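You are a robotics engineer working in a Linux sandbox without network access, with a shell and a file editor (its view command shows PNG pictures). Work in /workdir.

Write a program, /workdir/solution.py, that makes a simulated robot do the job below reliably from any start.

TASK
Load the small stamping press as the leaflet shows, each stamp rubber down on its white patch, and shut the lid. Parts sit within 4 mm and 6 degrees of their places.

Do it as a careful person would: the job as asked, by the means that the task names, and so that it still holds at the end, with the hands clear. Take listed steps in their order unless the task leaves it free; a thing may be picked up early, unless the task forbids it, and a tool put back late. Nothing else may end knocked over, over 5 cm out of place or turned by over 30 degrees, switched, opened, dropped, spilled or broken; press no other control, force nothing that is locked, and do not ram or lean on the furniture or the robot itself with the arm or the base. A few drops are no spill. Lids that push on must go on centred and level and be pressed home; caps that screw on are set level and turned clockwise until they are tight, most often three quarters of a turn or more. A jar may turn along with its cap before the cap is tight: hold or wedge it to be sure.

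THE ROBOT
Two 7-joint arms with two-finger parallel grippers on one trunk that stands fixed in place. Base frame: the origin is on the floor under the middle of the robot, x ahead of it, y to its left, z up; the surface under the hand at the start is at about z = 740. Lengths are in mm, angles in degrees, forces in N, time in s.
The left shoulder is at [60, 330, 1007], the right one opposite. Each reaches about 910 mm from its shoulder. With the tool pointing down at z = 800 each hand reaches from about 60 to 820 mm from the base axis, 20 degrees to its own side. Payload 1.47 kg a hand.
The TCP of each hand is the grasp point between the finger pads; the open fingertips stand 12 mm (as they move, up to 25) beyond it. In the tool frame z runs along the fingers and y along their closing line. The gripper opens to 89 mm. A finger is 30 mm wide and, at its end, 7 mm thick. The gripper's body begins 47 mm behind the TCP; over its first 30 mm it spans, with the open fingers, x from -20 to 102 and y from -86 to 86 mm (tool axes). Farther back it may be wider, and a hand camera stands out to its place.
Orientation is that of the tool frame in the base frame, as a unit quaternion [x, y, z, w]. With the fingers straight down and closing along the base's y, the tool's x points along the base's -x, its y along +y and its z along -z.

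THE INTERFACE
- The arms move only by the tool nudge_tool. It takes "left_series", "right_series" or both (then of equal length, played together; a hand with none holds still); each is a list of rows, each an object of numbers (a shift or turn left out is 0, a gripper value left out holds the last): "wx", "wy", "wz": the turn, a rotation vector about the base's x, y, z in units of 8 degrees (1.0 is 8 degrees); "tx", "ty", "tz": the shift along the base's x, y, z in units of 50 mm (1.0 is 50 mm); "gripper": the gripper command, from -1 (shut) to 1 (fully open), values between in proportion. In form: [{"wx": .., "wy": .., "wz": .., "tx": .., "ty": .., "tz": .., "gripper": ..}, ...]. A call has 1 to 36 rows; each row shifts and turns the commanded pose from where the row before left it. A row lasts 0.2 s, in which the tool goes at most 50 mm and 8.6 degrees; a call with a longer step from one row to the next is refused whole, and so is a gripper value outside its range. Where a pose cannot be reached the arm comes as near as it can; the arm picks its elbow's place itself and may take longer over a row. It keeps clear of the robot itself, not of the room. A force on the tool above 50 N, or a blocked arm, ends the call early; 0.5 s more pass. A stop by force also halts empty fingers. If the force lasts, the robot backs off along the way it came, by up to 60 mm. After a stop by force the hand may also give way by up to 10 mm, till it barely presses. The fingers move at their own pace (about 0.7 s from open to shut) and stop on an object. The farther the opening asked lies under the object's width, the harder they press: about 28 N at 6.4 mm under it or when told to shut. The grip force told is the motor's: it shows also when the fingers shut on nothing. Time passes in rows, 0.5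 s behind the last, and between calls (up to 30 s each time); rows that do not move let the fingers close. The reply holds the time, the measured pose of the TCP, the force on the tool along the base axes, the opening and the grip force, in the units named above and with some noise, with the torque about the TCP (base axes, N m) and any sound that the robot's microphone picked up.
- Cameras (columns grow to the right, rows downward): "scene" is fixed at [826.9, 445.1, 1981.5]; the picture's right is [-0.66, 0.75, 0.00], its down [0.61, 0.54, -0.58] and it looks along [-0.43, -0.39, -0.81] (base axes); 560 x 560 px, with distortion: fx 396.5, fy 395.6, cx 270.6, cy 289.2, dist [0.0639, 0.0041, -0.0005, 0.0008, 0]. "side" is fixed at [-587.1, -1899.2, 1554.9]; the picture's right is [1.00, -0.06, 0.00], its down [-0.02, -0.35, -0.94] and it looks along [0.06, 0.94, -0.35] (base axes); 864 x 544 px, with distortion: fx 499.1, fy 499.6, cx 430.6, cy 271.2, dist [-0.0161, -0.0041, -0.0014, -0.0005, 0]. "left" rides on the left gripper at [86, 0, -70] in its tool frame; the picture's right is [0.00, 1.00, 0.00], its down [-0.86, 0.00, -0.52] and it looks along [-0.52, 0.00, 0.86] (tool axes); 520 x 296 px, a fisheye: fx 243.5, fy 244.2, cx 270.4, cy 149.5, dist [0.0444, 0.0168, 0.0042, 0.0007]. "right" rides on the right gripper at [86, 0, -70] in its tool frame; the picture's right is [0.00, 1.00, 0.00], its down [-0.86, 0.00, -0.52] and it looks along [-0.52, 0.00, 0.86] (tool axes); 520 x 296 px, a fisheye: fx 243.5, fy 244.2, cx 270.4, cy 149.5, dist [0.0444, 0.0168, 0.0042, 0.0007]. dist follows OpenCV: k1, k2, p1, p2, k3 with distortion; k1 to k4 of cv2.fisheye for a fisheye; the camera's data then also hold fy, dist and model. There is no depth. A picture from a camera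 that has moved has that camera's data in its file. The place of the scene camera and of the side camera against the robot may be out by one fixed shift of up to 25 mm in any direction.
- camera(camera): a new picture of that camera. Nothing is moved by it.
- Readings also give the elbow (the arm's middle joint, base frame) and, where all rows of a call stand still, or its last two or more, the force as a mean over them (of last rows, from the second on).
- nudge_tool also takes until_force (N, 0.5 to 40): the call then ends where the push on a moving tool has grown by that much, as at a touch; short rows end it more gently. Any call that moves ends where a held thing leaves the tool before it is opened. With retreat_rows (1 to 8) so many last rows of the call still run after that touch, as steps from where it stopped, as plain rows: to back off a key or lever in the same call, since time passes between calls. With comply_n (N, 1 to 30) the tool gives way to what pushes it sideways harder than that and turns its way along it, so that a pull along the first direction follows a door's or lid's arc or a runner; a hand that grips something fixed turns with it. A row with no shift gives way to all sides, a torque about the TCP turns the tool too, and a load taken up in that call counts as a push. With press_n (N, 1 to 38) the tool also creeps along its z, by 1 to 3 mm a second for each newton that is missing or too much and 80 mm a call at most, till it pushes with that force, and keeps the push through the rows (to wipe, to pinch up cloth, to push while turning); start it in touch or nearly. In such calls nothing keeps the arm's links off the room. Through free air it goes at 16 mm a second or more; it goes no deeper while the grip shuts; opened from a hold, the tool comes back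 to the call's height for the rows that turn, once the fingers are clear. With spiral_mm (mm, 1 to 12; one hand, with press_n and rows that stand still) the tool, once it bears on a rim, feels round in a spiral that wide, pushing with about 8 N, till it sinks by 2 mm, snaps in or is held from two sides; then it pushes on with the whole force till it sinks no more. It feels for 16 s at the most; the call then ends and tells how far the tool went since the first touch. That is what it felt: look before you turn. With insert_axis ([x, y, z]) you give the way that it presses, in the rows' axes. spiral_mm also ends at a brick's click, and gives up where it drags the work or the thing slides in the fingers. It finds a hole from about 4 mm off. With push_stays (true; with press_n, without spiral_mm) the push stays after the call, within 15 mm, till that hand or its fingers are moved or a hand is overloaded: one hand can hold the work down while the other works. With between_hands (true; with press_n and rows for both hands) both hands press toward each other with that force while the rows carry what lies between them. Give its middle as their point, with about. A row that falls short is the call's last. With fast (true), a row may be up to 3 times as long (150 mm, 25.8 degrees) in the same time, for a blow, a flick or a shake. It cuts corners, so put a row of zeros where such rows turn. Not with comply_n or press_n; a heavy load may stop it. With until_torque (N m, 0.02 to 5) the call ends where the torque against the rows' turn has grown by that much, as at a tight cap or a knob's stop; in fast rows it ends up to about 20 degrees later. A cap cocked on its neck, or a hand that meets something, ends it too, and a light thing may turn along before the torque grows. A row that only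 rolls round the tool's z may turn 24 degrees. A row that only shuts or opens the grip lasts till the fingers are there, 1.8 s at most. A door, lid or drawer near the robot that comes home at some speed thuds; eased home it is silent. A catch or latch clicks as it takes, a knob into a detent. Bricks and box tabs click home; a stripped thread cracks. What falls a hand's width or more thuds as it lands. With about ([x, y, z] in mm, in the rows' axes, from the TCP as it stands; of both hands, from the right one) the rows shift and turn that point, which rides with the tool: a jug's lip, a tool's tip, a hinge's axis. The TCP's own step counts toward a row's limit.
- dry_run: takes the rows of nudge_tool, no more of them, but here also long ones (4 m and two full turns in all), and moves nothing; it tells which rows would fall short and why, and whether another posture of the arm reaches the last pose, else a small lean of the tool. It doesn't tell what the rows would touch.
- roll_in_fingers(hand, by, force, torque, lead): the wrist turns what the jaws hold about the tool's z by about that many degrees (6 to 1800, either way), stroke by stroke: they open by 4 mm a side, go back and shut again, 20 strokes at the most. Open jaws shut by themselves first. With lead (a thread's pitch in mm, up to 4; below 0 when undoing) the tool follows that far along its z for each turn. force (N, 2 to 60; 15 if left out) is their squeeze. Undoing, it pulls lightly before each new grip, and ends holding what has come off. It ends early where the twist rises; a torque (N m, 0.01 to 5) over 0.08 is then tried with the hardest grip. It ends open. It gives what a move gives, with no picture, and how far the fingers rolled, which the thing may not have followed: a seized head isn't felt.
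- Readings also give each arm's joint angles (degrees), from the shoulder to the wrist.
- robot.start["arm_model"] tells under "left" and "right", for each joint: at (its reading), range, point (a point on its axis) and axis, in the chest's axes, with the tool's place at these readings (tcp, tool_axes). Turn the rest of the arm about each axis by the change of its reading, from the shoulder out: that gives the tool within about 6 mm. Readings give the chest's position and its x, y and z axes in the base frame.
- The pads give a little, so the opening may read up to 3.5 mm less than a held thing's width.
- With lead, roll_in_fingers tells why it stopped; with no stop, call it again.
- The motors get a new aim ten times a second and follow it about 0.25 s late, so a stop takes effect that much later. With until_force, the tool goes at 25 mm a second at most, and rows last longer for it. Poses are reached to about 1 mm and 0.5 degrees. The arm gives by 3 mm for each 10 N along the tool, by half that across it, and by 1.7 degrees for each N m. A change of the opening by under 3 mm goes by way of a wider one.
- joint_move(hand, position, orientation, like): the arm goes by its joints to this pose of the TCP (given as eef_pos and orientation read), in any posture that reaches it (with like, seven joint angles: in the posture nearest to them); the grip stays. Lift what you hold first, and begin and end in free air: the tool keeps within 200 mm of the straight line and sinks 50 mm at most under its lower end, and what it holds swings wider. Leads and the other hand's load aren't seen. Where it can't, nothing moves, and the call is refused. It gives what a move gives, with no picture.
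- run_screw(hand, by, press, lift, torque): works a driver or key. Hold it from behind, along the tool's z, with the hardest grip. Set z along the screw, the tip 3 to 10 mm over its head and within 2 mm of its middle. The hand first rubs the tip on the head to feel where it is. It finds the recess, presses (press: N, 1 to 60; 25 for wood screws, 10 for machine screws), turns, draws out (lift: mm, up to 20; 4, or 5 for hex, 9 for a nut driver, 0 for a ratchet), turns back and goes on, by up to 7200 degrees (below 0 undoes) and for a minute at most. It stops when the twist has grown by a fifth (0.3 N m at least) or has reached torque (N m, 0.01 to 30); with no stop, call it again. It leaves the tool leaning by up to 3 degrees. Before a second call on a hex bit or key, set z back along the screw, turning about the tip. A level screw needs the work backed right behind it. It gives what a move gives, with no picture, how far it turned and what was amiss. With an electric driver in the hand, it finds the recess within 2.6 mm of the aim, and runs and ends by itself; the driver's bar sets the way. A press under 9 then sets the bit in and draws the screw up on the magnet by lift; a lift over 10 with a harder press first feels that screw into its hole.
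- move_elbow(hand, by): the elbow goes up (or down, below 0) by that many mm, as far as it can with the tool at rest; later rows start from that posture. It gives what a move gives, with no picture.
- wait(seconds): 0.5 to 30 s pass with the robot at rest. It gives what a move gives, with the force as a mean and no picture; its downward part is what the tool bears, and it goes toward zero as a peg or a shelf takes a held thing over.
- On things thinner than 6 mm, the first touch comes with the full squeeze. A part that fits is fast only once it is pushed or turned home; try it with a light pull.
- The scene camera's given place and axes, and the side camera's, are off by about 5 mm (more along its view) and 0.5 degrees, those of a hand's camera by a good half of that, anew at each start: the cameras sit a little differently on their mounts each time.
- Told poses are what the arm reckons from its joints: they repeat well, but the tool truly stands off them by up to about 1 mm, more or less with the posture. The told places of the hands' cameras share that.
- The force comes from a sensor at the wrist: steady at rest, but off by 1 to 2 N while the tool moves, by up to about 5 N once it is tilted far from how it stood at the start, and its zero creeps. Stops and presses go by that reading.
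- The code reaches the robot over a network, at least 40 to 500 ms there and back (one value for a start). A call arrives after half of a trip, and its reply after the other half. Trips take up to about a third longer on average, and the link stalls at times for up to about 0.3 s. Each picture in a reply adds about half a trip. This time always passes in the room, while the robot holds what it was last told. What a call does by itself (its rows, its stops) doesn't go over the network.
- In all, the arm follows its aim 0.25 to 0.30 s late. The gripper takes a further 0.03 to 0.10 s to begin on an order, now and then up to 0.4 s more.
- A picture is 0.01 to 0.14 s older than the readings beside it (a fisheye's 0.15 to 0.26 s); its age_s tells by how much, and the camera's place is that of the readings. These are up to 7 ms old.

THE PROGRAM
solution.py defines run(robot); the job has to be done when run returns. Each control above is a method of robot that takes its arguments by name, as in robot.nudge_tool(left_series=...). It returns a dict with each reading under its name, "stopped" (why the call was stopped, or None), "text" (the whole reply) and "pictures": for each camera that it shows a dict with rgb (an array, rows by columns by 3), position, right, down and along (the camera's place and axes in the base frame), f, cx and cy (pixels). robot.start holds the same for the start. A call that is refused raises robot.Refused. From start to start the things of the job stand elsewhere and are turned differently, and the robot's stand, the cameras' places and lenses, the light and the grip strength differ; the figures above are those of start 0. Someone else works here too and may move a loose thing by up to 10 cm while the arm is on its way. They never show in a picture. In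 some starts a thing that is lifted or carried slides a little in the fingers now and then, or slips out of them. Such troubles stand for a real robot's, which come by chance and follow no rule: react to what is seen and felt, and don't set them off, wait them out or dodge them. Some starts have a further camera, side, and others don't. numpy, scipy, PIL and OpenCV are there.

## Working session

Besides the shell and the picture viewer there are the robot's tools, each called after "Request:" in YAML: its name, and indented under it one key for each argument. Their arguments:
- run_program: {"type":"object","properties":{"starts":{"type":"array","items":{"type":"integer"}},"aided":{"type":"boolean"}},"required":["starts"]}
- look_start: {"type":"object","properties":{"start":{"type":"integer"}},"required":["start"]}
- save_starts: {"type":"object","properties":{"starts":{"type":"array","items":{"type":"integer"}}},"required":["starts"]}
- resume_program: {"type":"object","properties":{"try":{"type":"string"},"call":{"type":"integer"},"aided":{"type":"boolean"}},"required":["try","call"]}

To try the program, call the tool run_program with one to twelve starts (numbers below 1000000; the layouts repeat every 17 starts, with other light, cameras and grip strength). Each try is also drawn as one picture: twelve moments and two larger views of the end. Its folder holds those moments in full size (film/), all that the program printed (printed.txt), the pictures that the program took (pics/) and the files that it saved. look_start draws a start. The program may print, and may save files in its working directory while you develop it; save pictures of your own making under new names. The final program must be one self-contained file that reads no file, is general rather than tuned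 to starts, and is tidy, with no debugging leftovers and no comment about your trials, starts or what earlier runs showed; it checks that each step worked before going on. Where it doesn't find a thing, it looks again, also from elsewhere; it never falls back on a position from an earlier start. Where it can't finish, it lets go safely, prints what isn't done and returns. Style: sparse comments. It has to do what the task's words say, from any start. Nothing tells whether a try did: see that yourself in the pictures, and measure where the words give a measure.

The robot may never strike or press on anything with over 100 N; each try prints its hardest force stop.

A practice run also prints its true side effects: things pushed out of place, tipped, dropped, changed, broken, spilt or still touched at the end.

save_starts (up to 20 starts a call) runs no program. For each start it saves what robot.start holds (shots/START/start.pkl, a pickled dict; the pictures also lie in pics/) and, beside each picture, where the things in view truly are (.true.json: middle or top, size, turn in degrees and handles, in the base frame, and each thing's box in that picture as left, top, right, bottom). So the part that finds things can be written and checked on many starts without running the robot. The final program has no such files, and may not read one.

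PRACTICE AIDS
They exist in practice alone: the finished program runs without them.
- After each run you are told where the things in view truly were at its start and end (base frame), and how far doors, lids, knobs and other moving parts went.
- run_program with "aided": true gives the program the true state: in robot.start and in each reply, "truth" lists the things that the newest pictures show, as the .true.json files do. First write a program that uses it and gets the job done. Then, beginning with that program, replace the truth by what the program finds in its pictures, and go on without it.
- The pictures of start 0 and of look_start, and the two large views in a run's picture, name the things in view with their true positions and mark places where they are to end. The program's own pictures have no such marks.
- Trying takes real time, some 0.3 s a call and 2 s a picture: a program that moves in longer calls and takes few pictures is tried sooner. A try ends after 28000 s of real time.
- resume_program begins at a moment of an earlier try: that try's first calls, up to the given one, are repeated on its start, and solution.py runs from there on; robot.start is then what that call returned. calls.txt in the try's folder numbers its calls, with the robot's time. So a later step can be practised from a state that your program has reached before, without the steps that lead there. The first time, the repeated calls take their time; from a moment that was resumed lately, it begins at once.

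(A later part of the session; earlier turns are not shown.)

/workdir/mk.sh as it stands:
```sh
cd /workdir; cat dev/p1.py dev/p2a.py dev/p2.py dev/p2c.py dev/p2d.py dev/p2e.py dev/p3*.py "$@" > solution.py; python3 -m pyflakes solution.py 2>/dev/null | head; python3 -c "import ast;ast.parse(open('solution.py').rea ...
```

Request:
resume_program:
  try: "028_start35"
  call: 154
  aided: true

```text
start 35: the program ran to its end; ended at 443 s after 99 calls; force stops 0; side effects: none; picture: runs/031_start35/film.png
truly, at the start (base frame, mm): small stamping press middle [651.0, 10.0, 749.0], turned 151.0 degrees; daisy rubber stamp middle [745.0, 362.0, 752.0], turned 90.0 degrees; butterfly rubber stamp middle [745.0, 298.0, 752.0], turned 90.0 degrees; star rubber stamp middle [747.0, 234.0, 752.0], turned 90.0 degrees; leaf rubber stamp middle [678.0, 370.0, 752.0], turned 90.0 degrees; heart rubber stamp middle [678.0, 322.0, 752.0], turned 90.0 degrees; greeting rubber stamp middle [678.0, 248.0, 752.0], turned 90.0 degrees; teal magnet middle [695.0, 438.0, 744.0], turned -176.0 degrees; teal magnet middle [804.0, 289.0, 744.0], turned 93.0 degrees; teal magnet middle [511.0, 317.0, 744.0], turned 170.0 degrees; teal magnet middle [562.0, 440.0, 744.0], turned -29.0 degrees; lilac card panel middle [636.0, -300.0, 803.0], turned -86.0 degrees; magnetic grid sheet middle [639.0, -340.0, 820.0], turned -86.0 degrees; thick foam pad middle [641.0, -380.0, 820.0], turned 94.0 degrees; small press lid middle [486.0, 103.0, 760.0], turned to 178.0 degrees (shut 0.0, open 178.0); stamp board middle [660.0, 300.0, 744.0], turned -90.0 degrees
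truly, at the end (base frame, mm): small stamping press middle [651.0, 10.0, 749.0], turned 151.0 degrees; daisy rubber stamp middle [745.0, 362.0, 752.0], turned 90.0 degrees; butterfly rubber stamp middle [745.0, 298.0, 752.0], turned 90.0 degrees; star rubber stamp middle [747.0, 234.0, 752.0], turned 90.0 degrees; leaf rubber stamp middle [678.0, 370.0, 752.0], turned 90.0 degrees; heart rubber stamp middle [678.0, 322.0, 752.0], turned 90.0 degrees; greeting rubber stamp middle [678.0, 248.0, 752.0], turned 90.0 degrees; teal magnet middle [695.0, 438.0, 744.0], turned -176.0 degrees; teal magnet middle [804.0, 289.0, 744.0], turned 93.0 degrees; teal magnet middle [511.0, 317.0, 744.0], turned 170.0 degrees; teal magnet middle [562.0, 440.0, 744.0], turned -29.0 degrees; lilac card panel middle [636.0, -300.0, 803.0], turned -85.0 degrees; magnetic grid sheet middle [655.0, 8.0, 749.0], turned 151.0 degrees; thick foam pad middle [654.0, 8.0, 746.0], turned 150.0 degrees; small press lid middle [486.0, 103.0, 760.0], turned to 178.0 degrees (shut 0.0, open 178.0); press leaflet middle [905.0, 15.0, 873.0], turned -90.0 degrees
truly, parts that move: small press lid turns from 0 (shut) to 178 (open) degrees: 178 at the start, 178 to 178 on the way, 178 at the end
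fo0.3 gr1.0 li322.6/y124/t90 te390.3/y-58 te377.5/y19 te323.7/y-71 te258.6/y32 st230.2/y119 bu338.4/y134 da400.1/y119 gr182.5/y119 le222.3/y-81/t0 he292.9/y119 lid[178.0] 266slid
```

```bash
cd /workdir; cut -c1-200 runs/031_start35/trace.txt
```

```text
0.15116606194208476 0 50
266 slid [87.4  0.   0. ]  r o1.6
267 side stopped in row 16 (right hand): the force on the t None  r o1.6
270 pushed 0.02  r o1.6
270 pushed 0.02  r o1.6
270 pushed 0.02  r o1.6
272 floor None 0.98  r o1.6 |magnet [ -0.1 -10.  813. ] y2 t49
284 ladder 2.4 0.64  r o49.9 |magnet [ -1.9  -8.7 766. ] y0 t10
287 ladder None  r o49.9 |magnet [ -1.5  -9.6 754. ] y0 t3
299 track False 0.82 0.35 0.03  l o88.9
308 feel [0. 0.] 3.7  l o0.0
316 feel [50.  0.] 3.6  l o0.0
329 feel [-50.  -0.] 5.1  r o0.0
338 feel [ 0. 74.] 0.96  r o0.0
350 feel [ -0. -74.] 7.6  l o0.0
361 slide [ 0. 20.  0.] None  l o0.0 |magnet [ -1.3  -3.8 754. ] y0 t3
366 track False 0.80 0.24 -0.03  l o88.9
375 feel [0. 0.] 3.7  l o0.0
383 feel [50.  0.] 3.7  l o0.0
396 feel [-50.  -0.] 5.2  r o0.0
405 feel [ 0. 74.] 1.3  r o0.0
417 feel [ -0. -74.] 7.7  l o0.0
428 slide [ 0. 20.  0.] None  l o0.0 |magnet [ -1.   -0.2 749. ] y0 t0
433 track False 0.98 0.18 -0.01  l o88.9
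443 feel [0. 0.] -1.3  l o0.0
END fo0.3 gr1.0 li322.6/y124/t90 te390.3/y-58 te377.5/y19 te323.7/y-71 te258.6/y32 st230.2/y119 bu338.4/y134 da400.1/y119 gr182.5/y119 le222.3/y-81/t0 he292.9/y119 lid[178.0]
```

```bash
cd /workdir; sh mk.sh dev/x3.py
```

```text
(no output)
```

Request:
run_program:
  starts: [53,54,55,57,58,59,60,61,62,63,66]
  aided: true

```text
start 53: the program ran to its end; ended at 1768 s after 1183 calls; force stops 0; side effects: none; picture: runs/032_start53/film.png
truly, at the start (base frame, mm): small stamping press middle [616.0, -41.0, 749.0], turned 89.0 degrees; daisy rubber stamp middle [695.0, 362.0, 752.0], turned 90.0 degrees; butterfly rubber stamp middle [695.0, 298.0, 752.0], turned 90.0 degrees; star rubber stamp middle [696.0, 234.0, 752.0], turned 90.0 degrees; leaf rubber stamp middle [628.0, 370.0, 752.0], turned 90.0 degrees; heart rubber stamp middle [627.0, 322.0, 752.0], turned 90.0 degrees; greeting rubber stamp middle [628.0, 248.0, 752.0], turned 90.0 degrees; teal magnet middle [712.0, 426.0, 744.0], turned -147.0 degrees; teal magnet middle [764.0, 394.0, 744.0], turned 95.0 degrees; teal magnet middle [779.0, 452.0, 744.0], turned -35.0 degrees; teal magnet middle [459.0, 56.0, 744.0], turned 54.0 degrees; lilac card panel middle [601.0, -278.0, 803.0], turned -108.0 degrees; magnetic grid sheet middle [589.0, -317.0, 820.0], turned -108.0 degrees; thick foam pad middle [577.0, -355.0, 820.0], turned 72.0 degrees; sheet holder middle [589.0, -317.0, 756.0], turned -108.0 degrees; small press lid middle [619.0, 148.0, 760.0], turned to 178.0 degrees (shut 0.0, open 178.0)
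truly, at the end (base frame, mm): small stamping press middle [614.0, -41.0, 749.0], turned 89.0 degrees; daisy rubber stamp middle [589.0, -81.0, 754.0], turned -89.0 degrees; butterfly rubber stamp middle [576.0, -30.0, 754.0], turned -105.0 degrees; star rubber stamp middle [624.0, -29.0, 754.0], turned -90.0 degrees; leaf rubber stamp middle [646.0, -95.0, 754.0], turned -70.0 degrees; heart rubber stamp middle [646.0, -60.0, 754.0], turned -91.0 degrees; greeting rubber stamp middle [687.0, -57.0, 754.0], turned -90.0 degrees; teal magnet middle [543.0, -88.0, 753.0], turned -90.0 degrees; teal magnet middle [543.0, -32.0, 753.0], turned 90.0 degrees; teal magnet middle [588.0, 5.0, 753.0], turned 0.0 degrees; teal magnet middle [672.0, 6.0, 753.0], turned 1.0 degrees; lilac card panel middle [631.0, -60.0, 750.0], turned 89.0 degrees; magnetic grid sheet middle [614.0, -44.0, 749.0], turned 89.0 degrees; thick foam pad middle [614.0, -45.0, 746.0], turned 89.0 degrees; press leaflet middle [850.0, 46.0, 873.0], turned -90.0 degrees; small press lid middle [617.0, 148.0, 760.0], turned to 178.0 degrees (shut 0.0, open 178.0)
truly, parts that move: small press lid turns from 0 (shut) to 178 (open) degrees: 178 at the start, 45 to 178 on the way, 178 at the end
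Not done: stamps, shutting the lid (a magnet does not stay in its place).
fo0.5 gr0.5 li2.7 te2.3 te2.7 te4.8 te7.2 st3.5 bu3.3 da3.5 gr4.5 le3.3 he4.1 lid[178.0] 402miss 1360lost 1365miss

start 54: the program ran to its end; ended at 1034 s after 610 calls; force stops 0; side effects: none; picture: runs/032_start54/film.png
truly, at the start (base frame, mm): small stamping press middle [501.0, -25.0, 749.0], turned 129.0 degrees; daisy rubber stamp middle [695.0, 362.0, 752.0], turned 90.0 degrees; butterfly rubber stamp middle [695.0, 298.0, 752.0], turned 90.0 degrees; star rubber stamp middle [697.0, 234.0, 752.0], turned 90.0 degrees; leaf rubber stamp middle [628.0, 370.0, 752.0], turned 90.0 degrees; heart rubber stamp middle [628.0, 322.0, 752.0], turned 90.0 degrees; greeting rubber stamp middle [628.0, 248.0, 752.0], turned 90.0 degrees; teal magnet middle [472.0, 434.0, 744.0], turned 150.0 degrees; teal magnet middle [580.0, 421.0, 744.0], turned -23.0 degrees; teal magnet middle [698.0, 106.0, 744.0], turned -117.0 degrees; teal magnet middle [438.0, 375.0, 744.0], turned -105.0 degrees; lilac card panel middle [581.0, -286.0, 803.0], turned -93.0 degrees; magnetic grid sheet middle [579.0, -326.0, 820.0], turned -93.0 degrees; thick foam pad middle [577.0, -366.0, 820.0], turned 87.0 degrees; stamp board middle [610.0, 300.0, 744.0], turned -90.0 degrees; small press lid middle [382.0, 122.0, 760.0], turned to 178.0 degrees (shut 0.0, open 178.0)
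truly, at the end (base frame, mm): small stamping press middle [501.0, -25.0, 749.0], turned 129.0 degrees; daisy rubber stamp middle [509.0, -75.0, 754.0], turned -51.0 degrees; butterfly rubber stamp middle [466.0, -42.0, 754.0], turned -65.0 degrees; star rubber stamp middle [504.0, -11.0, 754.0], turned -51.0 degrees; leaf rubber stamp middle [562.0, -47.0, 754.0], turned -30.0 degrees; heart rubber stamp middle [540.0, -21.0, 754.0], turned -51.0 degrees; greeting rubber stamp middle [571.0, 8.0, 754.0], turned -51.0 degrees; teal magnet middle [475.0, -106.0, 753.0], turned 129.0 degrees; teal magnet middle [453.0, -9.0, 753.0], turned 39.0 degrees; teal magnet middle [522.0, 48.0, 753.0], turned -141.0 degrees; teal magnet middle [440.0, -63.0, 753.0], turned -51.0 degrees; lilac card panel middle [528.0, -31.0, 750.0], turned 129.0 degrees; magnetic grid sheet middle [503.0, -28.0, 749.0], turned 129.0 degrees; thick foam pad middle [503.0, -28.0, 746.0], turned 129.0 degrees; small press lid middle [504.0, -29.0, 761.0], turned to -0.2 degrees (shut 0.0, open 178.0); sheet holder middle [579.0, -326.0, 756.0], turned -93.0 degrees
truly, parts that move: small press lid turns from 0 (shut) to 178 (open) degrees: 178 at the start, -0.2 to 178 on the way, -0.2 at the end
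The press is loaded and shut.
fo0.3 gr0.3 li0.6 te1.9 te2.5 te1.1 te2.7 st1.9 bu1.0 da1.0 gr1.8 le1.5 he1.8 lid[-0.2] 507miss

start 55: the program ran to its end; ended at 1396 s after 896 calls; force stops 0; side effects: none; picture: runs/032_start55/film.png
truly, at the start (base frame, mm): small stamping press middle [579.0, -95.0, 749.0], turned 160.0 degrees; daisy rubber stamp middle [745.0, 262.0, 752.0], turned 90.0 degrees; butterfly rubber stamp middle [745.0, 198.0, 752.0], turned 90.0 degrees; star rubber stamp middle [747.0, 134.0, 752.0], turned 90.0 degrees; leaf rubber stamp middle [678.0, 270.0, 752.0], turned 90.0 degrees; heart rubber stamp middle [678.0, 222.0, 752.0], turned 90.0 degrees; greeting rubber stamp middle [678.0, 148.0, 752.0], turned 90.0 degrees; teal magnet middle [490.0, 216.0, 744.0], turned -36.0 degrees; teal magnet middle [819.0, 175.0, 744.0], turned -98.0 degrees; teal magnet middle [597.0, 347.0, 744.0], turned -79.0 degrees; teal magnet middle [520.0, 339.0, 744.0], turned -15.0 degrees; lilac card panel middle [698.0, -392.0, 803.0], turned -96.0 degrees; magnetic grid sheet middle [693.0, -432.0, 820.0], turned -96.0 degrees; thick foam pad middle [689.0, -472.0, 820.0], turned 84.0 degrees; small press lid middle [400.0, -31.0, 760.0], turned to 178.0 degrees (shut 0.0, open 178.0); stamp board middle [660.0, 200.0, 744.0], turned -90.0 degrees
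truly, at the end (base frame, mm): small stamping press middle [578.0, -93.0, 749.0], turned 160.0 degrees; daisy rubber stamp middle [609.0, -132.0, 754.0], turned -20.0 degrees; butterfly rubber stamp middle [557.0, -125.0, 754.0], turned -34.0 degrees; star rubber stamp middle [573.0, -79.0, 754.0], turned -20.0 degrees; leaf rubber stamp middle [642.0, -83.0, 754.0], turned 1.0 degrees; heart rubber stamp middle [610.0, -68.0, 754.0], turned -19.0 degrees; greeting rubber stamp middle [622.0, -29.0, 754.0], turned -20.0 degrees; teal magnet middle [599.0, -175.0, 753.0], turned -20.0 degrees; teal magnet middle [528.0, -103.0, 753.0], turned -110.0 degrees; teal magnet middle [558.0, -20.0, 753.0], turned -110.0 degrees; teal magnet middle [546.0, -159.0, 753.0], turned -20.0 degrees; lilac card panel middle [604.0, -84.0, 750.0], turned 160.0 degrees; magnetic grid sheet middle [581.0, -94.0, 749.0], turned 160.0 degrees; thick foam pad middle [581.0, -95.0, 746.0], turned 160.0 degrees; press leaflet middle [911.0, -90.0, 873.0], turned -88.0 degrees; small press lid middle [400.0, -28.0, 760.0], turned to 178.0 degrees (shut 0.0, open 178.0)
truly, parts that move: small press lid turns from 0 (shut) to 178 (open) degrees: 178 at the start, 178 to 178 on the way, 178 at the end
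Not done: stamps, shutting the lid (the parts do not stay in their places).
fo0.8 gr0.4 li0.6 te0.9 te4.0 te2.1 te2.8 st1.4 bu0.9 da1.8 gr1.1 le2.5 he1.0 lid[178.0] 124slid 677miss 1328lost 1334miss

start 57: the program ran to its end; ended at 556 s after 329 calls; force stops 0; side effects: none; picture: runs/032_start57/film.png
truly, at the start (base frame, mm): small stamping press middle [550.0, -2.0, 749.0], turned 92.0 degrees; daisy rubber stamp middle [745.0, 412.0, 752.0], turned 90.0 degrees; butterfly rubber stamp middle [745.0, 348.0, 752.0], turned 90.0 degrees; star rubber stamp middle [747.0, 284.0, 752.0], turned 90.0 degrees; leaf rubber stamp middle [678.0, 420.0, 752.0], turned 90.0 degrees; heart rubber stamp middle [678.0, 372.0, 752.0], turned 90.0 degrees; greeting rubber stamp middle [678.0, 298.0, 752.0], turned 90.0 degrees; teal magnet middle [619.0, 321.0, 752.0], turned -139.0 degrees; teal magnet middle [682.0, 517.0, 744.0], turned -50.0 degrees; teal magnet middle [581.0, 487.0, 744.0], turned 111.0 degrees; teal magnet middle [699.0, 99.0, 744.0], turned 105.0 degrees; lilac card panel middle [611.0, -245.0, 803.0], turned -67.0 degrees; magnetic grid sheet middle [626.0, -282.0, 820.0], turned -67.0 degrees; thick foam pad middle [642.0, -319.0, 820.0], turned 113.0 degrees; small press lid middle [544.0, 188.0, 760.0], turned to 178.0 degrees (shut 0.0, open 178.0); stamp board middle [660.0, 350.0, 744.0], turned -90.0 degrees
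truly, at the end (base frame, mm): small stamping press middle [551.0, -2.0, 749.0], turned 92.0 degrees; daisy rubber stamp middle [745.0, 412.0, 752.0], turned 90.0 degrees; butterfly rubber stamp middle [745.0, 348.0, 752.0], turned 90.0 degrees; star rubber stamp middle [747.0, 284.0, 752.0], turned 90.0 degrees; leaf rubber stamp middle [678.0, 420.0, 752.0], turned 90.0 degrees; heart rubber stamp middle [678.0, 372.0, 752.0], turned 90.0 degrees; greeting rubber stamp middle [678.0, 298.0, 752.0], turned 90.0 degrees; teal magnet middle [479.0, 3.0, 753.0], turned -88.0 degrees; teal magnet middle [682.0, 517.0, 744.0], turned -50.0 degrees; teal magnet middle [522.0, 40.0, 753.0], turned -178.0 degrees; teal magnet middle [482.0, -51.0, 753.0], turned 92.0 degrees; lilac card panel middle [569.0, -22.0, 750.0], turned 92.0 degrees; magnetic grid sheet middle [551.0, -6.0, 749.0], turned 92.0 degrees; thick foam pad middle [551.0, -5.0, 746.0], turned 92.0 degrees; teal napkin middle [667.0, 612.0, 762.0], its own corners [[576.0, 675.0, 783.0], [590.0, 547.0, 744.0], [750.0, 553.0, 744.0], [725.0, 673.0, 744.0]], 29% lying open; stamp board middle [660.0, 350.0, 744.0], turned -90.0 degrees
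truly, parts that move: small press lid turns from 0 (shut) to 178 (open) degrees: 178 at the start, 178 to 178 on the way, 178 at the end
Not done: magnets, stamps, shutting the lid (a magnet cannot be brought to its place).
fo0.5 gr0.5 li1.1 te2.0 te2.8 te1.6 te90.5 st331.3/y178 bu414.2/y-167 da506.9/y178 gr320.5/y178 le486.1/y158 he405.7/y178 lid[]

start 58: the program ran to its end; ended at 1080 s after 687 calls; force stops 0; side effects: none; picture: runs/032_start58/film.png
truly, at the start (base frame, mm): small stamping press middle [608.0, -35.0, 749.0], turned 171.0 degrees; daisy rubber stamp middle [695.0, 412.0, 752.0], turned 90.0 degrees; butterfly rubber stamp middle [695.0, 348.0, 752.0], turned 90.0 degrees; star rubber stamp middle [696.0, 284.0, 752.0], turned 90.0 degrees; leaf rubber stamp middle [628.0, 420.0, 752.0], turned 90.0 degrees; heart rubber stamp middle [627.0, 372.0, 752.0], turned 90.0 degrees; greeting rubber stamp middle [628.0, 298.0, 752.0], turned 90.0 degrees; teal magnet middle [525.0, 260.0, 752.0], turned -170.0 degrees; teal magnet middle [384.0, 363.0, 744.0], turned -1.0 degrees; teal magnet middle [450.0, 225.0, 744.0], turned 91.0 degrees; teal magnet middle [452.0, 85.0, 744.0], turned 56.0 degrees; lilac card panel middle [598.0, -253.0, 803.0], turned -77.0 degrees; magnetic grid sheet middle [607.0, -292.0, 820.0], turned -77.0 degrees; thick foam pad middle [615.0, -331.0, 820.0], turned 103.0 degrees; small press lid middle [421.0, -5.0, 760.0], turned to 178.0 degrees (shut 0.0, open 178.0); sheet holder middle [607.0, -292.0, 756.0], turned -77.0 degrees
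truly, at the end (base frame, mm): small stamping press middle [609.0, -34.0, 749.0], turned 171.0 degrees; daisy rubber stamp middle [648.0, -65.0, 754.0], turned -8.0 degrees; butterfly rubber stamp middle [595.0, -70.0, 754.0], turned -24.0 degrees; star rubber stamp middle [601.0, -21.0, 754.0], turned -9.0 degrees; leaf rubber stamp middle [670.0, -9.0, 754.0], turned 12.0 degrees; heart rubber stamp middle [636.0, -5.0, 754.0], turned -9.0 degrees; greeting rubber stamp middle [638.0, 38.0, 754.0], turned -8.0 degrees; teal magnet middle [562.0, -55.0, 753.0], turned -98.0 degrees; teal magnet middle [644.0, -111.0, 753.0], turned -8.0 degrees; teal magnet middle [589.0, -103.0, 753.0], turned 171.0 degrees; teal magnet middle [575.0, 34.0, 753.0], turned 82.0 degrees; lilac card panel middle [632.0, -20.0, 750.0], turned 171.0 degrees; magnetic grid sheet middle [612.0, -35.0, 749.0], turned 171.0 degrees; thick foam pad middle [611.0, -35.0, 746.0], turned 171.0 degrees; small press lid middle [613.0, -35.0, 761.0], turned to -0.2 degrees (shut 0.0, open 178.0); press leaflet middle [860.0, 79.0, 873.0], turned -89.0 degrees
truly, parts that move: small press lid turns from 0 (shut) to 178 (open) degrees: 178 at the start, -0.2 to 178 on the way, -0.2 at the end
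The press is loaded and shut.
fo1.5 gr0.7 li1.1 te2.7 te3.1 te2.1 te2.2 st1.1 bu0.8 da0.7 gr1.4 le0.4 he1.7 lid[-0.2] 425miss

start 59: the program ran to its end; ended at 955 s after 631 calls; force stops 0; side effects: none; picture: runs/032_start59/film.png
truly, at the start (base frame, mm): small stamping press middle [524.0, -31.0, 749.0], turned 114.0 degrees; daisy rubber stamp middle [695.0, 362.0, 752.0], turned 90.0 degrees; butterfly rubber stamp middle [695.0, 298.0, 752.0], turned 90.0 degrees; star rubber stamp middle [697.0, 234.0, 752.0], turned 90.0 degrees; leaf rubber stamp middle [628.0, 370.0, 752.0], turned 90.0 degrees; heart rubber stamp middle [628.0, 322.0, 752.0], turned 90.0 degrees; greeting rubber stamp middle [628.0, 248.0, 752.0], turned 90.0 degrees; teal magnet middle [761.0, 440.0, 744.0], turned 138.0 degrees; teal magnet middle [723.0, 46.0, 744.0], turned -56.0 degrees; teal magnet middle [721.0, 110.0, 744.0], turned 83.0 degrees; teal magnet middle [678.0, 143.0, 744.0], turned 109.0 degrees; lilac card panel middle [578.0, -310.0, 803.0], turned -95.0 degrees; magnetic grid sheet middle [574.0, -349.0, 820.0], turned -95.0 degrees; thick foam pad middle [570.0, -389.0, 820.0], turned 85.0 degrees; small press lid middle [446.0, 142.0, 760.0], turned to 178.0 degrees (shut 0.0, open 178.0); sheet holder middle [574.0, -349.0, 756.0], turned -95.0 degrees
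truly, at the end (base frame, mm): small stamping press middle [524.0, -31.0, 749.0], turned 114.0 degrees; daisy rubber stamp middle [519.0, -80.0, 754.0], turned -65.0 degrees; butterfly rubber stamp middle [487.0, -38.0, 754.0], turned -80.0 degrees; star rubber stamp middle [532.0, -17.0, 754.0], turned -65.0 degrees; leaf rubber stamp middle [578.0, -68.0, 754.0], turned -45.0 degrees; heart rubber stamp middle [564.0, -37.0, 754.0], turned -65.0 degrees; greeting rubber stamp middle [600.0, -17.0, 754.0], turned -65.0 degrees; teal magnet middle [563.0, 35.0, 753.0], turned -155.0 degrees; teal magnet middle [481.0, -2.0, 753.0], turned 25.0 degrees; teal magnet middle [456.0, -54.0, 753.0], turned 115.0 degrees; teal magnet middle [479.0, -102.0, 753.0], turned 115.0 degrees; lilac card panel middle [549.0, -43.0, 750.0], turned 114.0 degrees; magnetic grid sheet middle [525.0, -34.0, 749.0], turned 114.0 degrees; thick foam pad middle [525.0, -34.0, 746.0], turned 114.0 degrees; small press lid middle [526.0, -35.0, 761.0], turned to -0.2 degrees (shut 0.0, open 178.0); press leaflet middle [855.0, 15.0, 873.0], turned -90.0 degrees
truly, parts that move: small press lid turns from 0 (shut) to 178 (open) degrees: 178 at the start, -0.2 to 178 on the way, -0.2 at the end
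The press is loaded and shut.
fo0.5 gr0.5 li0.3 te2.1 te2.5 te2.7 te2.4 st0.6 bu1.3 da0.9 gr1.5 le0.7 he0.6 lid[-0.2]

start 60: the program ran to its end; ended at 873 s after 615 calls; force stops 0; side effects: none; picture: runs/032_start60/film.png
truly, at the start (base frame, mm): small stamping press middle [555.0, 66.0, 749.0], turned -73.0 degrees; daisy rubber stamp middle [745.0, 412.0, 752.0], turned 90.0 degrees; butterfly rubber stamp middle [745.0, 348.0, 752.0], turned 90.0 degrees; star rubber stamp middle [746.0, 284.0, 752.0], turned 90.0 degrees; leaf rubber stamp middle [678.0, 420.0, 752.0], turned 90.0 degrees; heart rubber stamp middle [677.0, 372.0, 752.0], turned 90.0 degrees; greeting rubber stamp middle [678.0, 298.0, 752.0], turned 90.0 degrees; teal magnet middle [444.0, 241.0, 744.0], turned -154.0 degrees; teal magnet middle [683.0, 504.0, 744.0], turned 54.0 degrees; teal magnet middle [831.0, 427.0, 744.0], turned 144.0 degrees; teal magnet middle [530.0, 455.0, 750.0], turned 128.0 degrees; lilac card panel middle [638.0, -250.0, 803.0], turned -89.0 degrees; magnetic grid sheet middle [639.0, -290.0, 820.0], turned 91.0 degrees; thick foam pad middle [640.0, -330.0, 820.0], turned 92.0 degrees; small press lid middle [611.0, -115.0, 760.0], turned to 178.0 degrees (shut 0.0, open 178.0)
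truly, at the end (base frame, mm): small stamping press middle [555.0, 66.0, 749.0], turned -73.0 degrees; daisy rubber stamp middle [566.0, 115.0, 754.0], turned 107.0 degrees; butterfly rubber stamp middle [593.0, 70.0, 754.0], turned 92.0 degrees; star rubber stamp middle [546.0, 53.0, 754.0], turned 108.0 degrees; leaf rubber stamp middle [507.0, 111.0, 754.0], turned 129.0 degrees; heart rubber stamp middle [516.0, 76.0, 754.0], turned 108.0 degrees; greeting rubber stamp middle [477.0, 62.0, 754.0], turned 108.0 degrees; teal magnet middle [507.0, 6.0, 753.0], turned -162.0 degrees; teal magnet middle [594.0, 32.0, 753.0], turned 17.0 degrees; teal magnet middle [608.0, 134.0, 753.0], turned 107.0 degrees; teal magnet middle [624.0, 79.0, 753.0], turned 108.0 degrees; lilac card panel middle [532.0, 81.0, 750.0], turned -73.0 degrees; magnetic grid sheet middle [553.0, 70.0, 749.0], turned -73.0 degrees; thick foam pad middle [553.0, 69.0, 746.0], turned -73.0 degrees; small press lid middle [553.0, 70.0, 761.0], turned to -0.2 degrees (shut 0.0, open 178.0); stamp board middle [660.0, 350.0, 744.0], turned -90.0 degrees
truly, parts that move: small press lid turns from 0 (shut) to 178 (open) degrees: 178 at the start, -0.2 to 178 on the way, -0.2 at the end
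The press is loaded and shut.
fo1.0 gr1.2 li0.6 te2.5 te1.0 te2.6 te1.7 st0.4 bu0.5 da0.8 gr0.7 le1.6 he1.3 lid[-0.2] 657lost 660miss

start 61: the program ran to its end; ended at 1341 s after 940 calls; force stops 0; side effects: none; picture: runs/032_start61/film.png
truly, at the start (base frame, mm): small stamping press middle [406.0, 0.0, 749.0], turned 79.0 degrees; daisy rubber stamp middle [695.0, 412.0, 752.0], turned 90.0 degrees; butterfly rubber stamp middle [695.0, 348.0, 752.0], turned 90.0 degrees; star rubber stamp middle [696.0, 284.0, 752.0], turned 90.0 degrees; leaf rubber stamp middle [628.0, 420.0, 752.0], turned 90.0 degrees; heart rubber stamp middle [627.0, 372.0, 752.0], turned 90.0 degrees; greeting rubber stamp middle [628.0, 298.0, 752.0], turned 90.0 degrees; teal magnet middle [446.0, 206.0, 744.0], turned -30.0 degrees; teal magnet middle [755.0, 360.0, 744.0], turned -135.0 degrees; teal magnet middle [460.0, 282.0, 744.0], turned -84.0 degrees; teal magnet middle [384.0, 310.0, 744.0], turned 97.0 degrees; lilac card panel middle [579.0, -231.0, 803.0], turned -114.0 degrees; magnetic grid sheet middle [562.0, -268.0, 820.0], turned -114.0 degrees; thick foam pad middle [546.0, -304.0, 820.0], turned 66.0 degrees; sheet holder middle [562.0, -268.0, 756.0], turned -114.0 degrees; small press lid middle [441.0, 187.0, 760.0], turned to 178.0 degrees (shut 0.0, open 178.0)
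truly, at the end (base frame, mm): small stamping press middle [406.0, 1.0, 749.0], turned 80.0 degrees; daisy rubber stamp middle [375.0, -37.0, 754.0], turned -101.0 degrees; butterfly rubber stamp middle [372.0, 18.0, 754.0], turned -115.0 degrees; star rubber stamp middle [420.0, 10.0, 754.0], turned -100.0 degrees; leaf rubber stamp middle [428.0, -61.0, 754.0], turned -79.0 degrees; heart rubber stamp middle [436.0, -29.0, 754.0], turned -101.0 degrees; greeting rubber stamp middle [477.0, -31.0, 754.0], turned -101.0 degrees; teal magnet middle [387.0, 49.0, 753.0], turned -11.0 degrees; teal magnet middle [327.0, -33.0, 753.0], turned -100.0 degrees; teal magnet middle [477.0, 34.0, 753.0], turned -11.0 degrees; teal magnet middle [338.0, 23.0, 753.0], turned 80.0 degrees; lilac card panel middle [419.0, -23.0, 750.0], turned 80.0 degrees; magnetic grid sheet middle [405.0, -3.0, 749.0], turned 80.0 degrees; thick foam pad middle [406.0, -3.0, 746.0], turned 79.0 degrees; small press lid middle [406.0, -3.0, 761.0], turned to -0.2 degrees (shut 0.0, open 178.0); sheet holder middle [563.0, -267.0, 756.0], turned -114.0 degrees
truly, parts that move: small press lid turns from 0 (shut) to 178 (open) degrees: 178 at the start, -0.2 to 178 on the way, -0.2 at the end
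The press is loaded and shut.
fo0.8 gr0.7 li1.0 te2.8 te2.9 te2.4 te3.6 st1.6 bu3.0 da0.8 gr0.9 le1.5 he2.0 lid[-0.2] 359miss

start 62: the program ran to its end; ended at 1548 s after 944 calls; force stops 0; side effects: none; picture: runs/032_start62/film.png
truly, at the start (base frame, mm): small stamping press middle [587.0, -175.0, 749.0], turned 165.0 degrees; daisy rubber stamp middle [695.0, 312.0, 752.0], turned 90.0 degrees; butterfly rubber stamp middle [695.0, 248.0, 752.0], turned 90.0 degrees; star rubber stamp middle [696.0, 184.0, 752.0], turned 90.0 degrees; leaf rubber stamp middle [628.0, 320.0, 752.0], turned 90.0 degrees; heart rubber stamp middle [627.0, 272.0, 752.0], turned 90.0 degrees; greeting rubber stamp middle [628.0, 198.0, 752.0], turned 90.0 degrees; teal magnet middle [493.0, 320.0, 752.0], turned 131.0 degrees; teal magnet middle [452.0, 63.0, 744.0], turned 148.0 degrees; teal magnet middle [643.0, 127.0, 748.0], turned 57.0 degrees; teal magnet middle [766.0, 303.0, 744.0], turned -90.0 degrees; lilac card panel middle [616.0, -370.0, 803.0], turned -98.0 degrees; magnetic grid sheet middle [610.0, -410.0, 820.0], turned -98.0 degrees; thick foam pad middle [605.0, -449.0, 820.0], turned 82.0 degrees; small press lid middle [404.0, -126.0, 760.0], turned to 178.0 degrees (shut 0.0, open 178.0); stamp board middle [610.0, 250.0, 744.0], turned -90.0 degrees
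truly, at the end (base frame, mm): small stamping press middle [587.0, -176.0, 749.0], turned 165.0 degrees; daisy rubber stamp middle [621.0, -211.0, 754.0], turned -15.0 degrees; butterfly rubber stamp middle [570.0, -211.0, 754.0], turned -30.0 degrees; star rubber stamp middle [580.0, -163.0, 754.0], turned -15.0 degrees; leaf rubber stamp middle [650.0, -158.0, 754.0], turned 5.0 degrees; heart rubber stamp middle [617.0, -149.0, 754.0], turned -15.0 degrees; greeting rubber stamp middle [623.0, -108.0, 754.0], turned -14.0 degrees; teal magnet middle [561.0, -244.0, 753.0], turned 165.0 degrees; teal magnet middle [560.0, -106.0, 753.0], turned 75.0 degrees; teal magnet middle [536.0, -193.0, 753.0], turned 75.0 degrees; teal magnet middle [615.0, -258.0, 753.0], turned -14.0 degrees; lilac card panel middle [612.0, -165.0, 750.0], turned 165.0 degrees; magnetic grid sheet middle [590.0, -178.0, 749.0], turned 165.0 degrees; thick foam pad middle [590.0, -177.0, 746.0], turned 165.0 degrees; small press lid middle [592.0, -178.0, 761.0], turned to -0.2 degrees (shut 0.0, open 178.0); sheet holder middle [610.0, -410.0, 756.0], turned -98.0 degrees
truly, parts that move: small press lid turns from 0 (shut) to 178 (open) degrees: 178 at the start, -0.2 to 178 on the way, -0.2 at the end
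The press is loaded and shut.
fo0.4 gr1.2 li1.0 te3.2 te3.4 te4.3 te3.3 st2.0 bu1.0 da1.7 gr2.3 le0.6 he0.7 lid[-0.2]

start 63: the program ran to its end; ended at 1248 s after 727 calls; force stops 0; side effects: none; picture: runs/032_start63/film.png
truly, at the start (base frame, mm): small stamping press middle [604.0, -25.0, 749.0], turned 148.0 degrees; daisy rubber stamp middle [745.0, 362.0, 752.0], turned 90.0 degrees; butterfly rubber stamp middle [745.0, 298.0, 752.0], turned 90.0 degrees; star rubber stamp middle [747.0, 234.0, 752.0], turned 90.0 degrees; leaf rubber stamp middle [678.0, 370.0, 752.0], turned 90.0 degrees; heart rubber stamp middle [678.0, 322.0, 752.0], turned 90.0 degrees; greeting rubber stamp middle [678.0, 248.0, 752.0], turned 90.0 degrees; teal magnet middle [685.0, 167.0, 744.0], turned -113.0 degrees; teal magnet middle [825.0, 398.0, 744.0], turned 10.0 degrees; teal magnet middle [524.0, 368.0, 749.0], turned -140.0 degrees; teal magnet middle [395.0, 282.0, 744.0], turned -171.0 degrees; lilac card panel middle [666.0, -291.0, 803.0], turned -81.0 degrees; magnetic grid sheet middle [672.0, -331.0, 820.0], turned -81.0 degrees; thick foam pad middle [678.0, -370.0, 820.0], turned 99.0 degrees; small press lid middle [443.0, 76.0, 760.0], turned to 178.0 degrees (shut 0.0, open 178.0); sheet holder middle [672.0, -331.0, 756.0], turned -81.0 degrees
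truly, at the end (base frame, mm): small stamping press middle [604.0, -24.0, 749.0], turned 148.0 degrees; daisy rubber stamp middle [626.0, -68.0, 754.0], turned -31.0 degrees; butterfly rubber stamp middle [576.0, -52.0, 754.0], turned -46.0 degrees; star rubber stamp middle [601.0, -9.0, 754.0], turned -31.0 degrees; leaf rubber stamp middle [668.0, -25.0, 754.0], turned -11.0 degrees; heart rubber stamp middle [640.0, -8.0, 754.0], turned -31.0 degrees; greeting rubber stamp middle [659.0, 30.0, 754.0], turned -32.0 degrees; teal magnet middle [559.0, -81.0, 753.0], turned -32.0 degrees; teal magnet middle [553.0, -25.0, 753.0], turned 58.0 degrees; teal magnet middle [600.0, 52.0, 753.0], turned -121.0 degrees; teal magnet middle [606.0, -110.0, 753.0], turned 148.0 degrees; lilac card panel middle [631.0, -21.0, 750.0], turned 148.0 degrees; magnetic grid sheet middle [606.0, -26.0, 749.0], turned 148.0 degrees; thick foam pad middle [606.0, -26.0, 746.0], turned 148.0 degrees; small press lid middle [608.0, -27.0, 761.0], turned to -0.2 degrees (shut 0.0, open 178.0); press leaflet middle [908.0, -41.0, 873.0], turned -88.0 degrees
truly, parts that move: small press lid turns from 0 (shut) to 178 (open) degrees: 178 at the start, -0.2 to 178 on the way, -0.2 at the end
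The press is loaded and shut.
fo1.0 gr1.0 li1.1 te2.9 te3.2 te1.5 te2.4 st1.8 bu1.6 da1.8 gr1.9 le2.1 he1.7 lid[-0.2] 317miss 760miss

start 66: the program ran to its end; ended at 1304 s after 841 calls; force stops 0; side effects: none; picture: runs/032_start66/film.png
truly, at the start (base frame, mm): small stamping press middle [562.0, -157.0, 749.0], turned 82.0 degrees; daisy rubber stamp middle [695.0, 262.0, 752.0], turned 90.0 degrees; butterfly rubber stamp middle [695.0, 198.0, 752.0], turned 90.0 degrees; star rubber stamp middle [696.0, 134.0, 752.0], turned 90.0 degrees; leaf rubber stamp middle [628.0, 270.0, 752.0], turned 90.0 degrees; heart rubber stamp middle [627.0, 222.0, 752.0], turned 90.0 degrees; greeting rubber stamp middle [628.0, 148.0, 752.0], turned 90.0 degrees; teal magnet middle [801.0, 213.0, 744.0], turned -4.0 degrees; teal magnet middle [538.0, 250.0, 752.0], turned -36.0 degrees; teal magnet middle [698.0, 320.0, 749.0], turned -60.0 degrees; teal magnet middle [467.0, 241.0, 746.0], turned -100.0 degrees; lilac card panel middle [596.0, -393.0, 803.0], turned -81.0 degrees; magnetic grid sheet middle [602.0, -433.0, 820.0], turned -81.0 degrees; thick foam pad middle [608.0, -472.0, 820.0], turned 99.0 degrees; small press lid middle [589.0, 31.0, 760.0], turned to 178.0 degrees (shut 0.0, open 178.0); stamp board middle [610.0, 200.0, 744.0], turned -90.0 degrees
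truly, at the end (base frame, mm): small stamping press middle [563.0, -156.0, 749.0], turned 82.0 degrees; daisy rubber stamp middle [533.0, -194.0, 754.0], turned -98.0 degrees; butterfly rubber stamp middle [528.0, -143.0, 754.0], turned -112.0 degrees; star rubber stamp middle [577.0, -148.0, 754.0], turned -98.0 degrees; leaf rubber stamp middle [589.0, -217.0, 754.0], turned -77.0 degrees; heart rubber stamp middle [594.0, -183.0, 754.0], turned -98.0 degrees; greeting rubber stamp middle [636.0, -185.0, 754.0], turned -98.0 degrees; teal magnet middle [542.0, -110.0, 753.0], turned -8.0 degrees; teal magnet middle [494.0, -138.0, 753.0], turned -98.0 degrees; teal magnet middle [485.0, -193.0, 753.0], turned -98.0 degrees; teal magnet middle [631.0, -122.0, 753.0], turned 173.0 degrees; lilac card panel middle [577.0, -180.0, 750.0], turned 82.0 degrees; magnetic grid sheet middle [562.0, -160.0, 749.0], turned 82.0 degrees; thick foam pad middle [562.0, -159.0, 746.0], turned 82.0 degrees; small press lid middle [562.0, -161.0, 761.0], turned to -0.2 degrees (shut 0.0, open 178.0); press leaflet middle [860.0, -81.0, 873.0], turned -93.0 degrees
truly, parts that move: small press lid turns from 0 (shut) to 178 (open) degrees: 178 at the start, -0.2 to 178 on the way, -0.2 at the end
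The press is loaded and shut.
fo0.7 gr0.7 li0.9 te3.2 te2.0 te1.2 te1.6 st0.3 bu0.9 da1.6 gr0.6 le0.4 he0.3 lid[-0.2] 370miss 389miss 1082miss 1112miss
```

```bash
cd /workdir; cat dev/errs.py; python3 dev/errs.py runs/032_start*
```

```text
exec(open('/workdir/dev/h.py').read())
TRUE=[(-26,87),(29,87),(63,45),(63,-45)]
rows=[]
for d in sys.argv[1:]:
    D=pickle.load(open(d+'/log.pkl','rb'))['log']
    if 'is loaded' not in open(d+'/printed.txt').read(): continue
    es=[e for e in D if e['tag']=='look_over' and e['truth']][-4:]
    yaw=np.mean([wrap(Pose(*e['press']).yaw-Pose(*D[-1]['press']).yaw) for e in D[-2:]])+Pose(*D[-1]['press']).yaw
    T=D[-1]['truth']; pr=named(T,'stamping press')[0]; P=Pose.flat(*pr['centre'][:2],0,yaw)@Pose.flat(-3.5,0)
    r=[(P.inv@Pose(*D[-1]['press']).p)[:2]]
    for n,g in [('foam',vec(0,0,0)),('grid',vec(0,0,0)),('lilac',CORNERED.p)]+[('teal',CORNERED@vec(*xy,0)) for xy in TRUE]+[(pl.kind.name.split()[1],(CORNERED@pl.pose@Pose.flat(0,1.53*(pl.kind is STAR))).p) for pl in PLACES[4:]]:
        c=[(P.inv@vec(*t['centre'])-g)[:2] for t in named(T,n)]
        r.append(min(c,key=np.linalg.norm) if c else vec(np.nan,np.nan))
    rows.append(r)
    print(d[-7:],' '.join(f'{x:4.1f},{y:4.1f}' for x,y in r))
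rows=np.array(rows)
print('       ',' '.join(f'{n:^9}' for n in 'mine foam grid card m1 m2 m3 m4 star butt daisy greet leaf heart'.split()))
print('mean   ',' '.join(f'{x:4.1f},{y:4.1f}' for x,y in np.nanmean(rows,0))); print('sd     ',' '.join(f'{x:4.1f},{y:4.1f}' for x,y in np.nanstd(rows,0)))
start54 -0.2,-0.2 -0.1, 0.3 -0.1, 0.3 -0.2, 0.8  0.9, 2.2  1.4, 2.3  1.1, 0.2  2.0, 0.7 -0.8, 1.6  0.9, 0.6 -0.6, 0.8  0.9, 1.1  1.2, 0.3  1.0, 1.5
start58 -1.2, 0.3  1.4, 0.7  0.4, 0.5  0.9, 0.7  1.3, 1.9  1.9, 2.2  1.8, 0.8  2.3, 0.9  0.1, 1.1  0.5, 0.4  0.1, 0.4  1.4, 0.8  0.1, 0.0  0.1, 1.6
start59 -1.3, 0.6  0.4, 0.3  0.4, 0.3  0.3, 0.1  1.2, 1.2 -0.5, 2.4  2.6, 0.3  2.7, 0.3 -0.3,-0.3  0.9,-0.7  0.7, 0.3  0.9, 1.3  0.8,-0.1  0.5, 0.3
start60 -0.5,-1.0  0.0,-1.0 -0.9,-0.7  0.3, 0.6 -1.5, 2.0  0.8, 0.7  2.6,-0.0  1.3,-0.8 -0.1, 0.3 -0.3, 0.1 -0.1, 0.8 -0.3, 0.7 -0.6, 1.6  1.2, 0.1
start61  0.3,-0.4 -0.4,-0.7 -0.6, 0.3  0.2, 0.9 -0.1, 2.6  1.9, 1.8  2.3, 0.3  3.7,-0.9  1.6, 0.6  2.7,-0.8  0.4,-0.7  0.6, 0.7 -0.3, 1.1 -1.7,-0.6
start62 -0.4, 1.3  0.3, 0.2  0.1, 1.2  0.2, 0.9 -0.9, 2.9 -0.1, 3.4  3.3, 2.7  2.8, 2.4  0.3, 2.0 -0.6, 0.9  1.4, 0.5  2.2, 1.3  0.6, 0.1  0.5, 0.4
start63 -1.6, 0.4  0.7, 0.6  0.7, 0.6  0.1, 1.2  0.5, 3.0  0.7, 3.2  1.3, 0.7  1.9, 0.5  0.7, 1.6  1.1, 1.3  1.4, 1.4  1.0, 1.4  1.8, 1.0  0.2, 1.7
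start66 -0.7, 0.1  0.4, 0.6 -0.6, 0.4 -0.4, 0.9  0.2, 3.2  0.9, 1.8  1.2, 0.1  1.4, 0.3  0.0,-0.0  0.2,-0.9  1.6, 0.1  0.5, 0.0 -0.2,-0.2 -0.1,-0.1
          mine      foam      grid      card       m1        m2        m3        m4       star      butt      daisy     greet     leaf      heart  
mean    -0.7, 0.1  0.3, 0.1 -0.1, 0.4  0.2, 0.8  0.2, 2.4  0.9, 2.2  2.0, 0.6  2.3, 0.4  0.2, 0.9  0.7, 0.1  0.6, 0.5  0.9, 0.9  0.4, 0.5  0.2, 0.6
sd       0.6, 0.6  0.5, 0.6  0.5, 0.5  0.3, 0.3  0.9, 0.6  0.8, 0.8  0.7, 0.8  0.7, 1.0  0.7, 0.8  1.0, 0.8  0.7, 0.6  0.7, 0.4  0.8, 0.6  0.8, 0.8
```

```bash
cd /workdir; grep -v REFUSED runs/032_start57/trace.txt | awk '/ card /{f=1} f' | cut -c1-200 | tail -22; echo; grep -E "card|sits a mag|put|lost|miss|slide" runs/032_start55/trace.txt | cut -c1-170
```

```text
466 inspect a magnet [478.6   2.6 753. ] -88 [0. 0. 1.] 0.95  l o16.8
470 refit a magnet 1.0 0.37 -0.10  l o20.7
480 down 1.2 12 21.0 0.00  l o20.7
482 held  l o12.1
486 track False 0.99 0.68 0.27  l o12.1
486 hover True  l o12.1 |teal m hand[-0.4  0.2 24.5] y0 t0 |teal m hand[-55.3   1.4  54.7] y0 t0 |magnet hand[-12.7  71.9  58.4] y0 t0
494 put [-0.3 -0.1  0.7]  l o12.1 |teal m hand[-0.4  0.7 25.4] y0 t1 |lilac  hand[-28.4  88.8  28.2] y0 t0 |magnet hand[-11.8  71.4  29.3] y0 t0
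499 track False 0.98 0.37 0.03  l o17.2
499 refit a magnet 1.0 0.70 -0.31  l o17.2
499 sits a magnet 2.6 0.34 0.00 -2.4  |teal m [ 11.   71.8 753. ] y-180 t0
506 inspect a magnet [580.3 487.  743.6] -68 [0. 0. 1.] 1.0  l o17.2
514 refit a magnet 1.0 1.4 -0.15  l o21.1
521 down 0.19 12 21 0.00  l o20.7
524 held  l o12.1
531 track False 0.99 0.53 -0.00  l o12.1
531 hover True  l o12.1 |teal m hand[ 0.2 -0.1 23.8] y-1 t1
540 put [-0.3 -0.3 -0.6]  l o12.1 |teal m hand[ 1.3  0.5 24.1] y-1 t0 |teal m hand[-43.7  89.6  24.3] y89 t0
545 track False 1.00 0.30 -0.04  l o16.8
545 refit a magnet 0.89 2.4 0.42  l o16.8
545 sits a magnet 2.4 0.57 0.00 -1.1  |teal m [ 46.5  27.5 753. ] y90 t0
552 inspect a magnet [681.  516.4 743. ] -51 [-0.  0.  1.] 0.89  l o16.8
END fo0.5 gr0.5 li1.1 te2.0 te2.8 te1.6 te90.5 st331.3/y178 bu414.2/y-167 da506.9/y178 gr320.5/y178 le486.1/y158 he405.7/y178 lid[]

207 slide [-20.  -0.  -0.] None  r o0.0 |thick  [  0.5   5.3 753. ] y0 t4
264 slide [ -0. -20.  -0.] None  r o0.0 |thick  [  0.9   1.2 746. ] y0 t0
421 slide [ -0. -20.  -0.] None  r o0.0 |magnet [ -0.3   1.8 749. ] y0 t0
520 card [-17.7 -16.4   0. ] 0.21  r o88.8
531 slide [-1.3 -2.6 -0. ] None  r o0.0 |lilac  [-18.2 -16.4 750. ] y0 t0
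536 card [-17.7 -16.9  -0. ] 0.21  r o88.8
594 put [ 0.3  0.2 -0.1]  r o12.0 |teal m hand[ 0.2  0.1 24.6] y-0 t1
599 sits a magnet 2.0 0.18 0.00 -1.3 
640 put [ 0.1 -0.2 -0.5]  l o12.0 |teal m hand[54.4 -1.1 24.4] y-0 t0 |teal m hand[ 0.3 -1.  24.2] y-0 t0
646 sits a magnet 2.6 0.67 0.00 -1.5 
677 miss the fingers got no hold of a magnet 
752 put [-0.1  0.3 -0.5]  l o40.0 |teal m hand[80.9 41.8 48.9] y-0 t0 |teal m hand[-3.5 -1.1 25.1] y90 t7 |teal m hand[27.8 42.4 34.5] y1 t0 |lilac  hand[ 55.9 -45.9  45.
757 sits a magnet 1.1 0.27 -0.00 0.35 
764 sits a magnet 0.87 0.17 0.85 0.05 
798 put [ 0.1 -0.3  1.1]  l o12.0 |teal m hand[-42.2  89.8  25.5] y90 t0 |teal m hand[ 1.7  1.  24.8] y1 t6
803 sits a magnet 2.4 0.35 0.00 -2.2  |teal m [ 47.7  27.8 753. ] y91 t0
839 put [ 0.5 -0.3 -0. ]  l o12.0 |teal m hand[ 0.1  0.1 24.7] y-0 t0 |magnet hand[-61.   46.3  28.6] y90 t0
844 sits a magnet 2.5 0.38 0.00 -2.1 
850 sits a magnet 1.2 0.31 0.00 -0.38 
850 sits a magnet 1.6 0.36 0.00 -0.74 
850 sits a magnet 1.4 0.41 0.00 -1.5 
850 sits a magnet 2.9 0.29 0.00 -1.2 
853 card [-17.3 -17.8  -0. ] 0.01  r o17.2
893 put [ 0.4 -0.6 -0.2]  l o28.8 |star r hand[-5.8 -0.9 25.7] y72 t180
940 put [0.5 0.6 0.3]  l o26.0 |butter hand[ 8.1 -0.5 23.9] y1 t180
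1020 put [-0.2  0.2  0.4]  l o40.0 |daisy  hand[-6.9 -0.  25.1] y90 t179
1076 put [ 0.8 -0.4 -0.2]  l o17.9 |greeti hand[-0.3 -1.2 23.6] y-0 t180
1130 put [-0.3 -0.1 -0.7]  l o19.6 |leaf r hand[ 9.4 -0.3 22.2] y78 t178
1174 put [ 0.5  0.6 -0.1]  l o24.8 |star r hand[-31.7  22.4  23.4] y-0 t180 |heart  hand[-0.9 -1.3 23.6] y1 t179
1184 sits a magnet 1.4 0.20 0.00 0.04 
1195 sits a magnet 1.5 0.05 0.15 0.86 
1195 sits a magnet 0.80 0.48 0.00 -0.38 
1195 sits a magnet 1.8 0.04 0.00 -1.4 
1195 sits a magnet 2.1 0.20 0.00 -1.1 
1227 put [0.  0.3 0.7]  r o12.0
1232 sits a magnet 0.81 0.31 0.00 -1.0 
1239 sits a magnet 0.69 0.01 0.00 -0.02 
1248 sits a magnet 0.92 0.13 0.48 0.24 
1248 sits a magnet 1.8 0.25 0.00 -0.87 
1248 sits a magnet 1.5 0.36 0.00 -0.76 
1257 sits a magnet 1.0 0.06 0.00 -0.10 
1266 sits a magnet 1.3 0.18 0.40 0.21 
1300 put [0.1 0.  0.6]  r o12.0 |star r hand[57.5 81.2 24.7] y-0 t180 |heart  hand[ 26.8 105.1  24.7] y1 t180
1305 sits a magnet 1.5 0.19 0.00 -1.0 
1328 lost stopped in row 3 (right hand): the force on the to  r o12.0 |small  [  3.5  -0.  749. ] y0 t0 |daisy  [-39.  26. 754.] y-180 t180 |butter [ 12.3  37.3 754. ] y1
1334 miss a magnet slipped from the fingers 
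1366 put [ 0.3 -0.1 -0.2]  r o40.0 |teal m hand[-0.5 -0.1 23.4] y-90 t0
1371 sits a magnet 1.8 0.47 0.00 -1.9 
1376 sits a magnet 2.2 0.45 0.00 -0.61 
1376 sits a magnet 1.4 0.44 0.00 -0.86 
1382 sits a magnet 1.9 0.17 0.00 1.4 
1392 sits a magnet 2.1 0.04 0.39 1.5 
1392 sits a magnet 2.0 0.10 0.00 -1.7 
```

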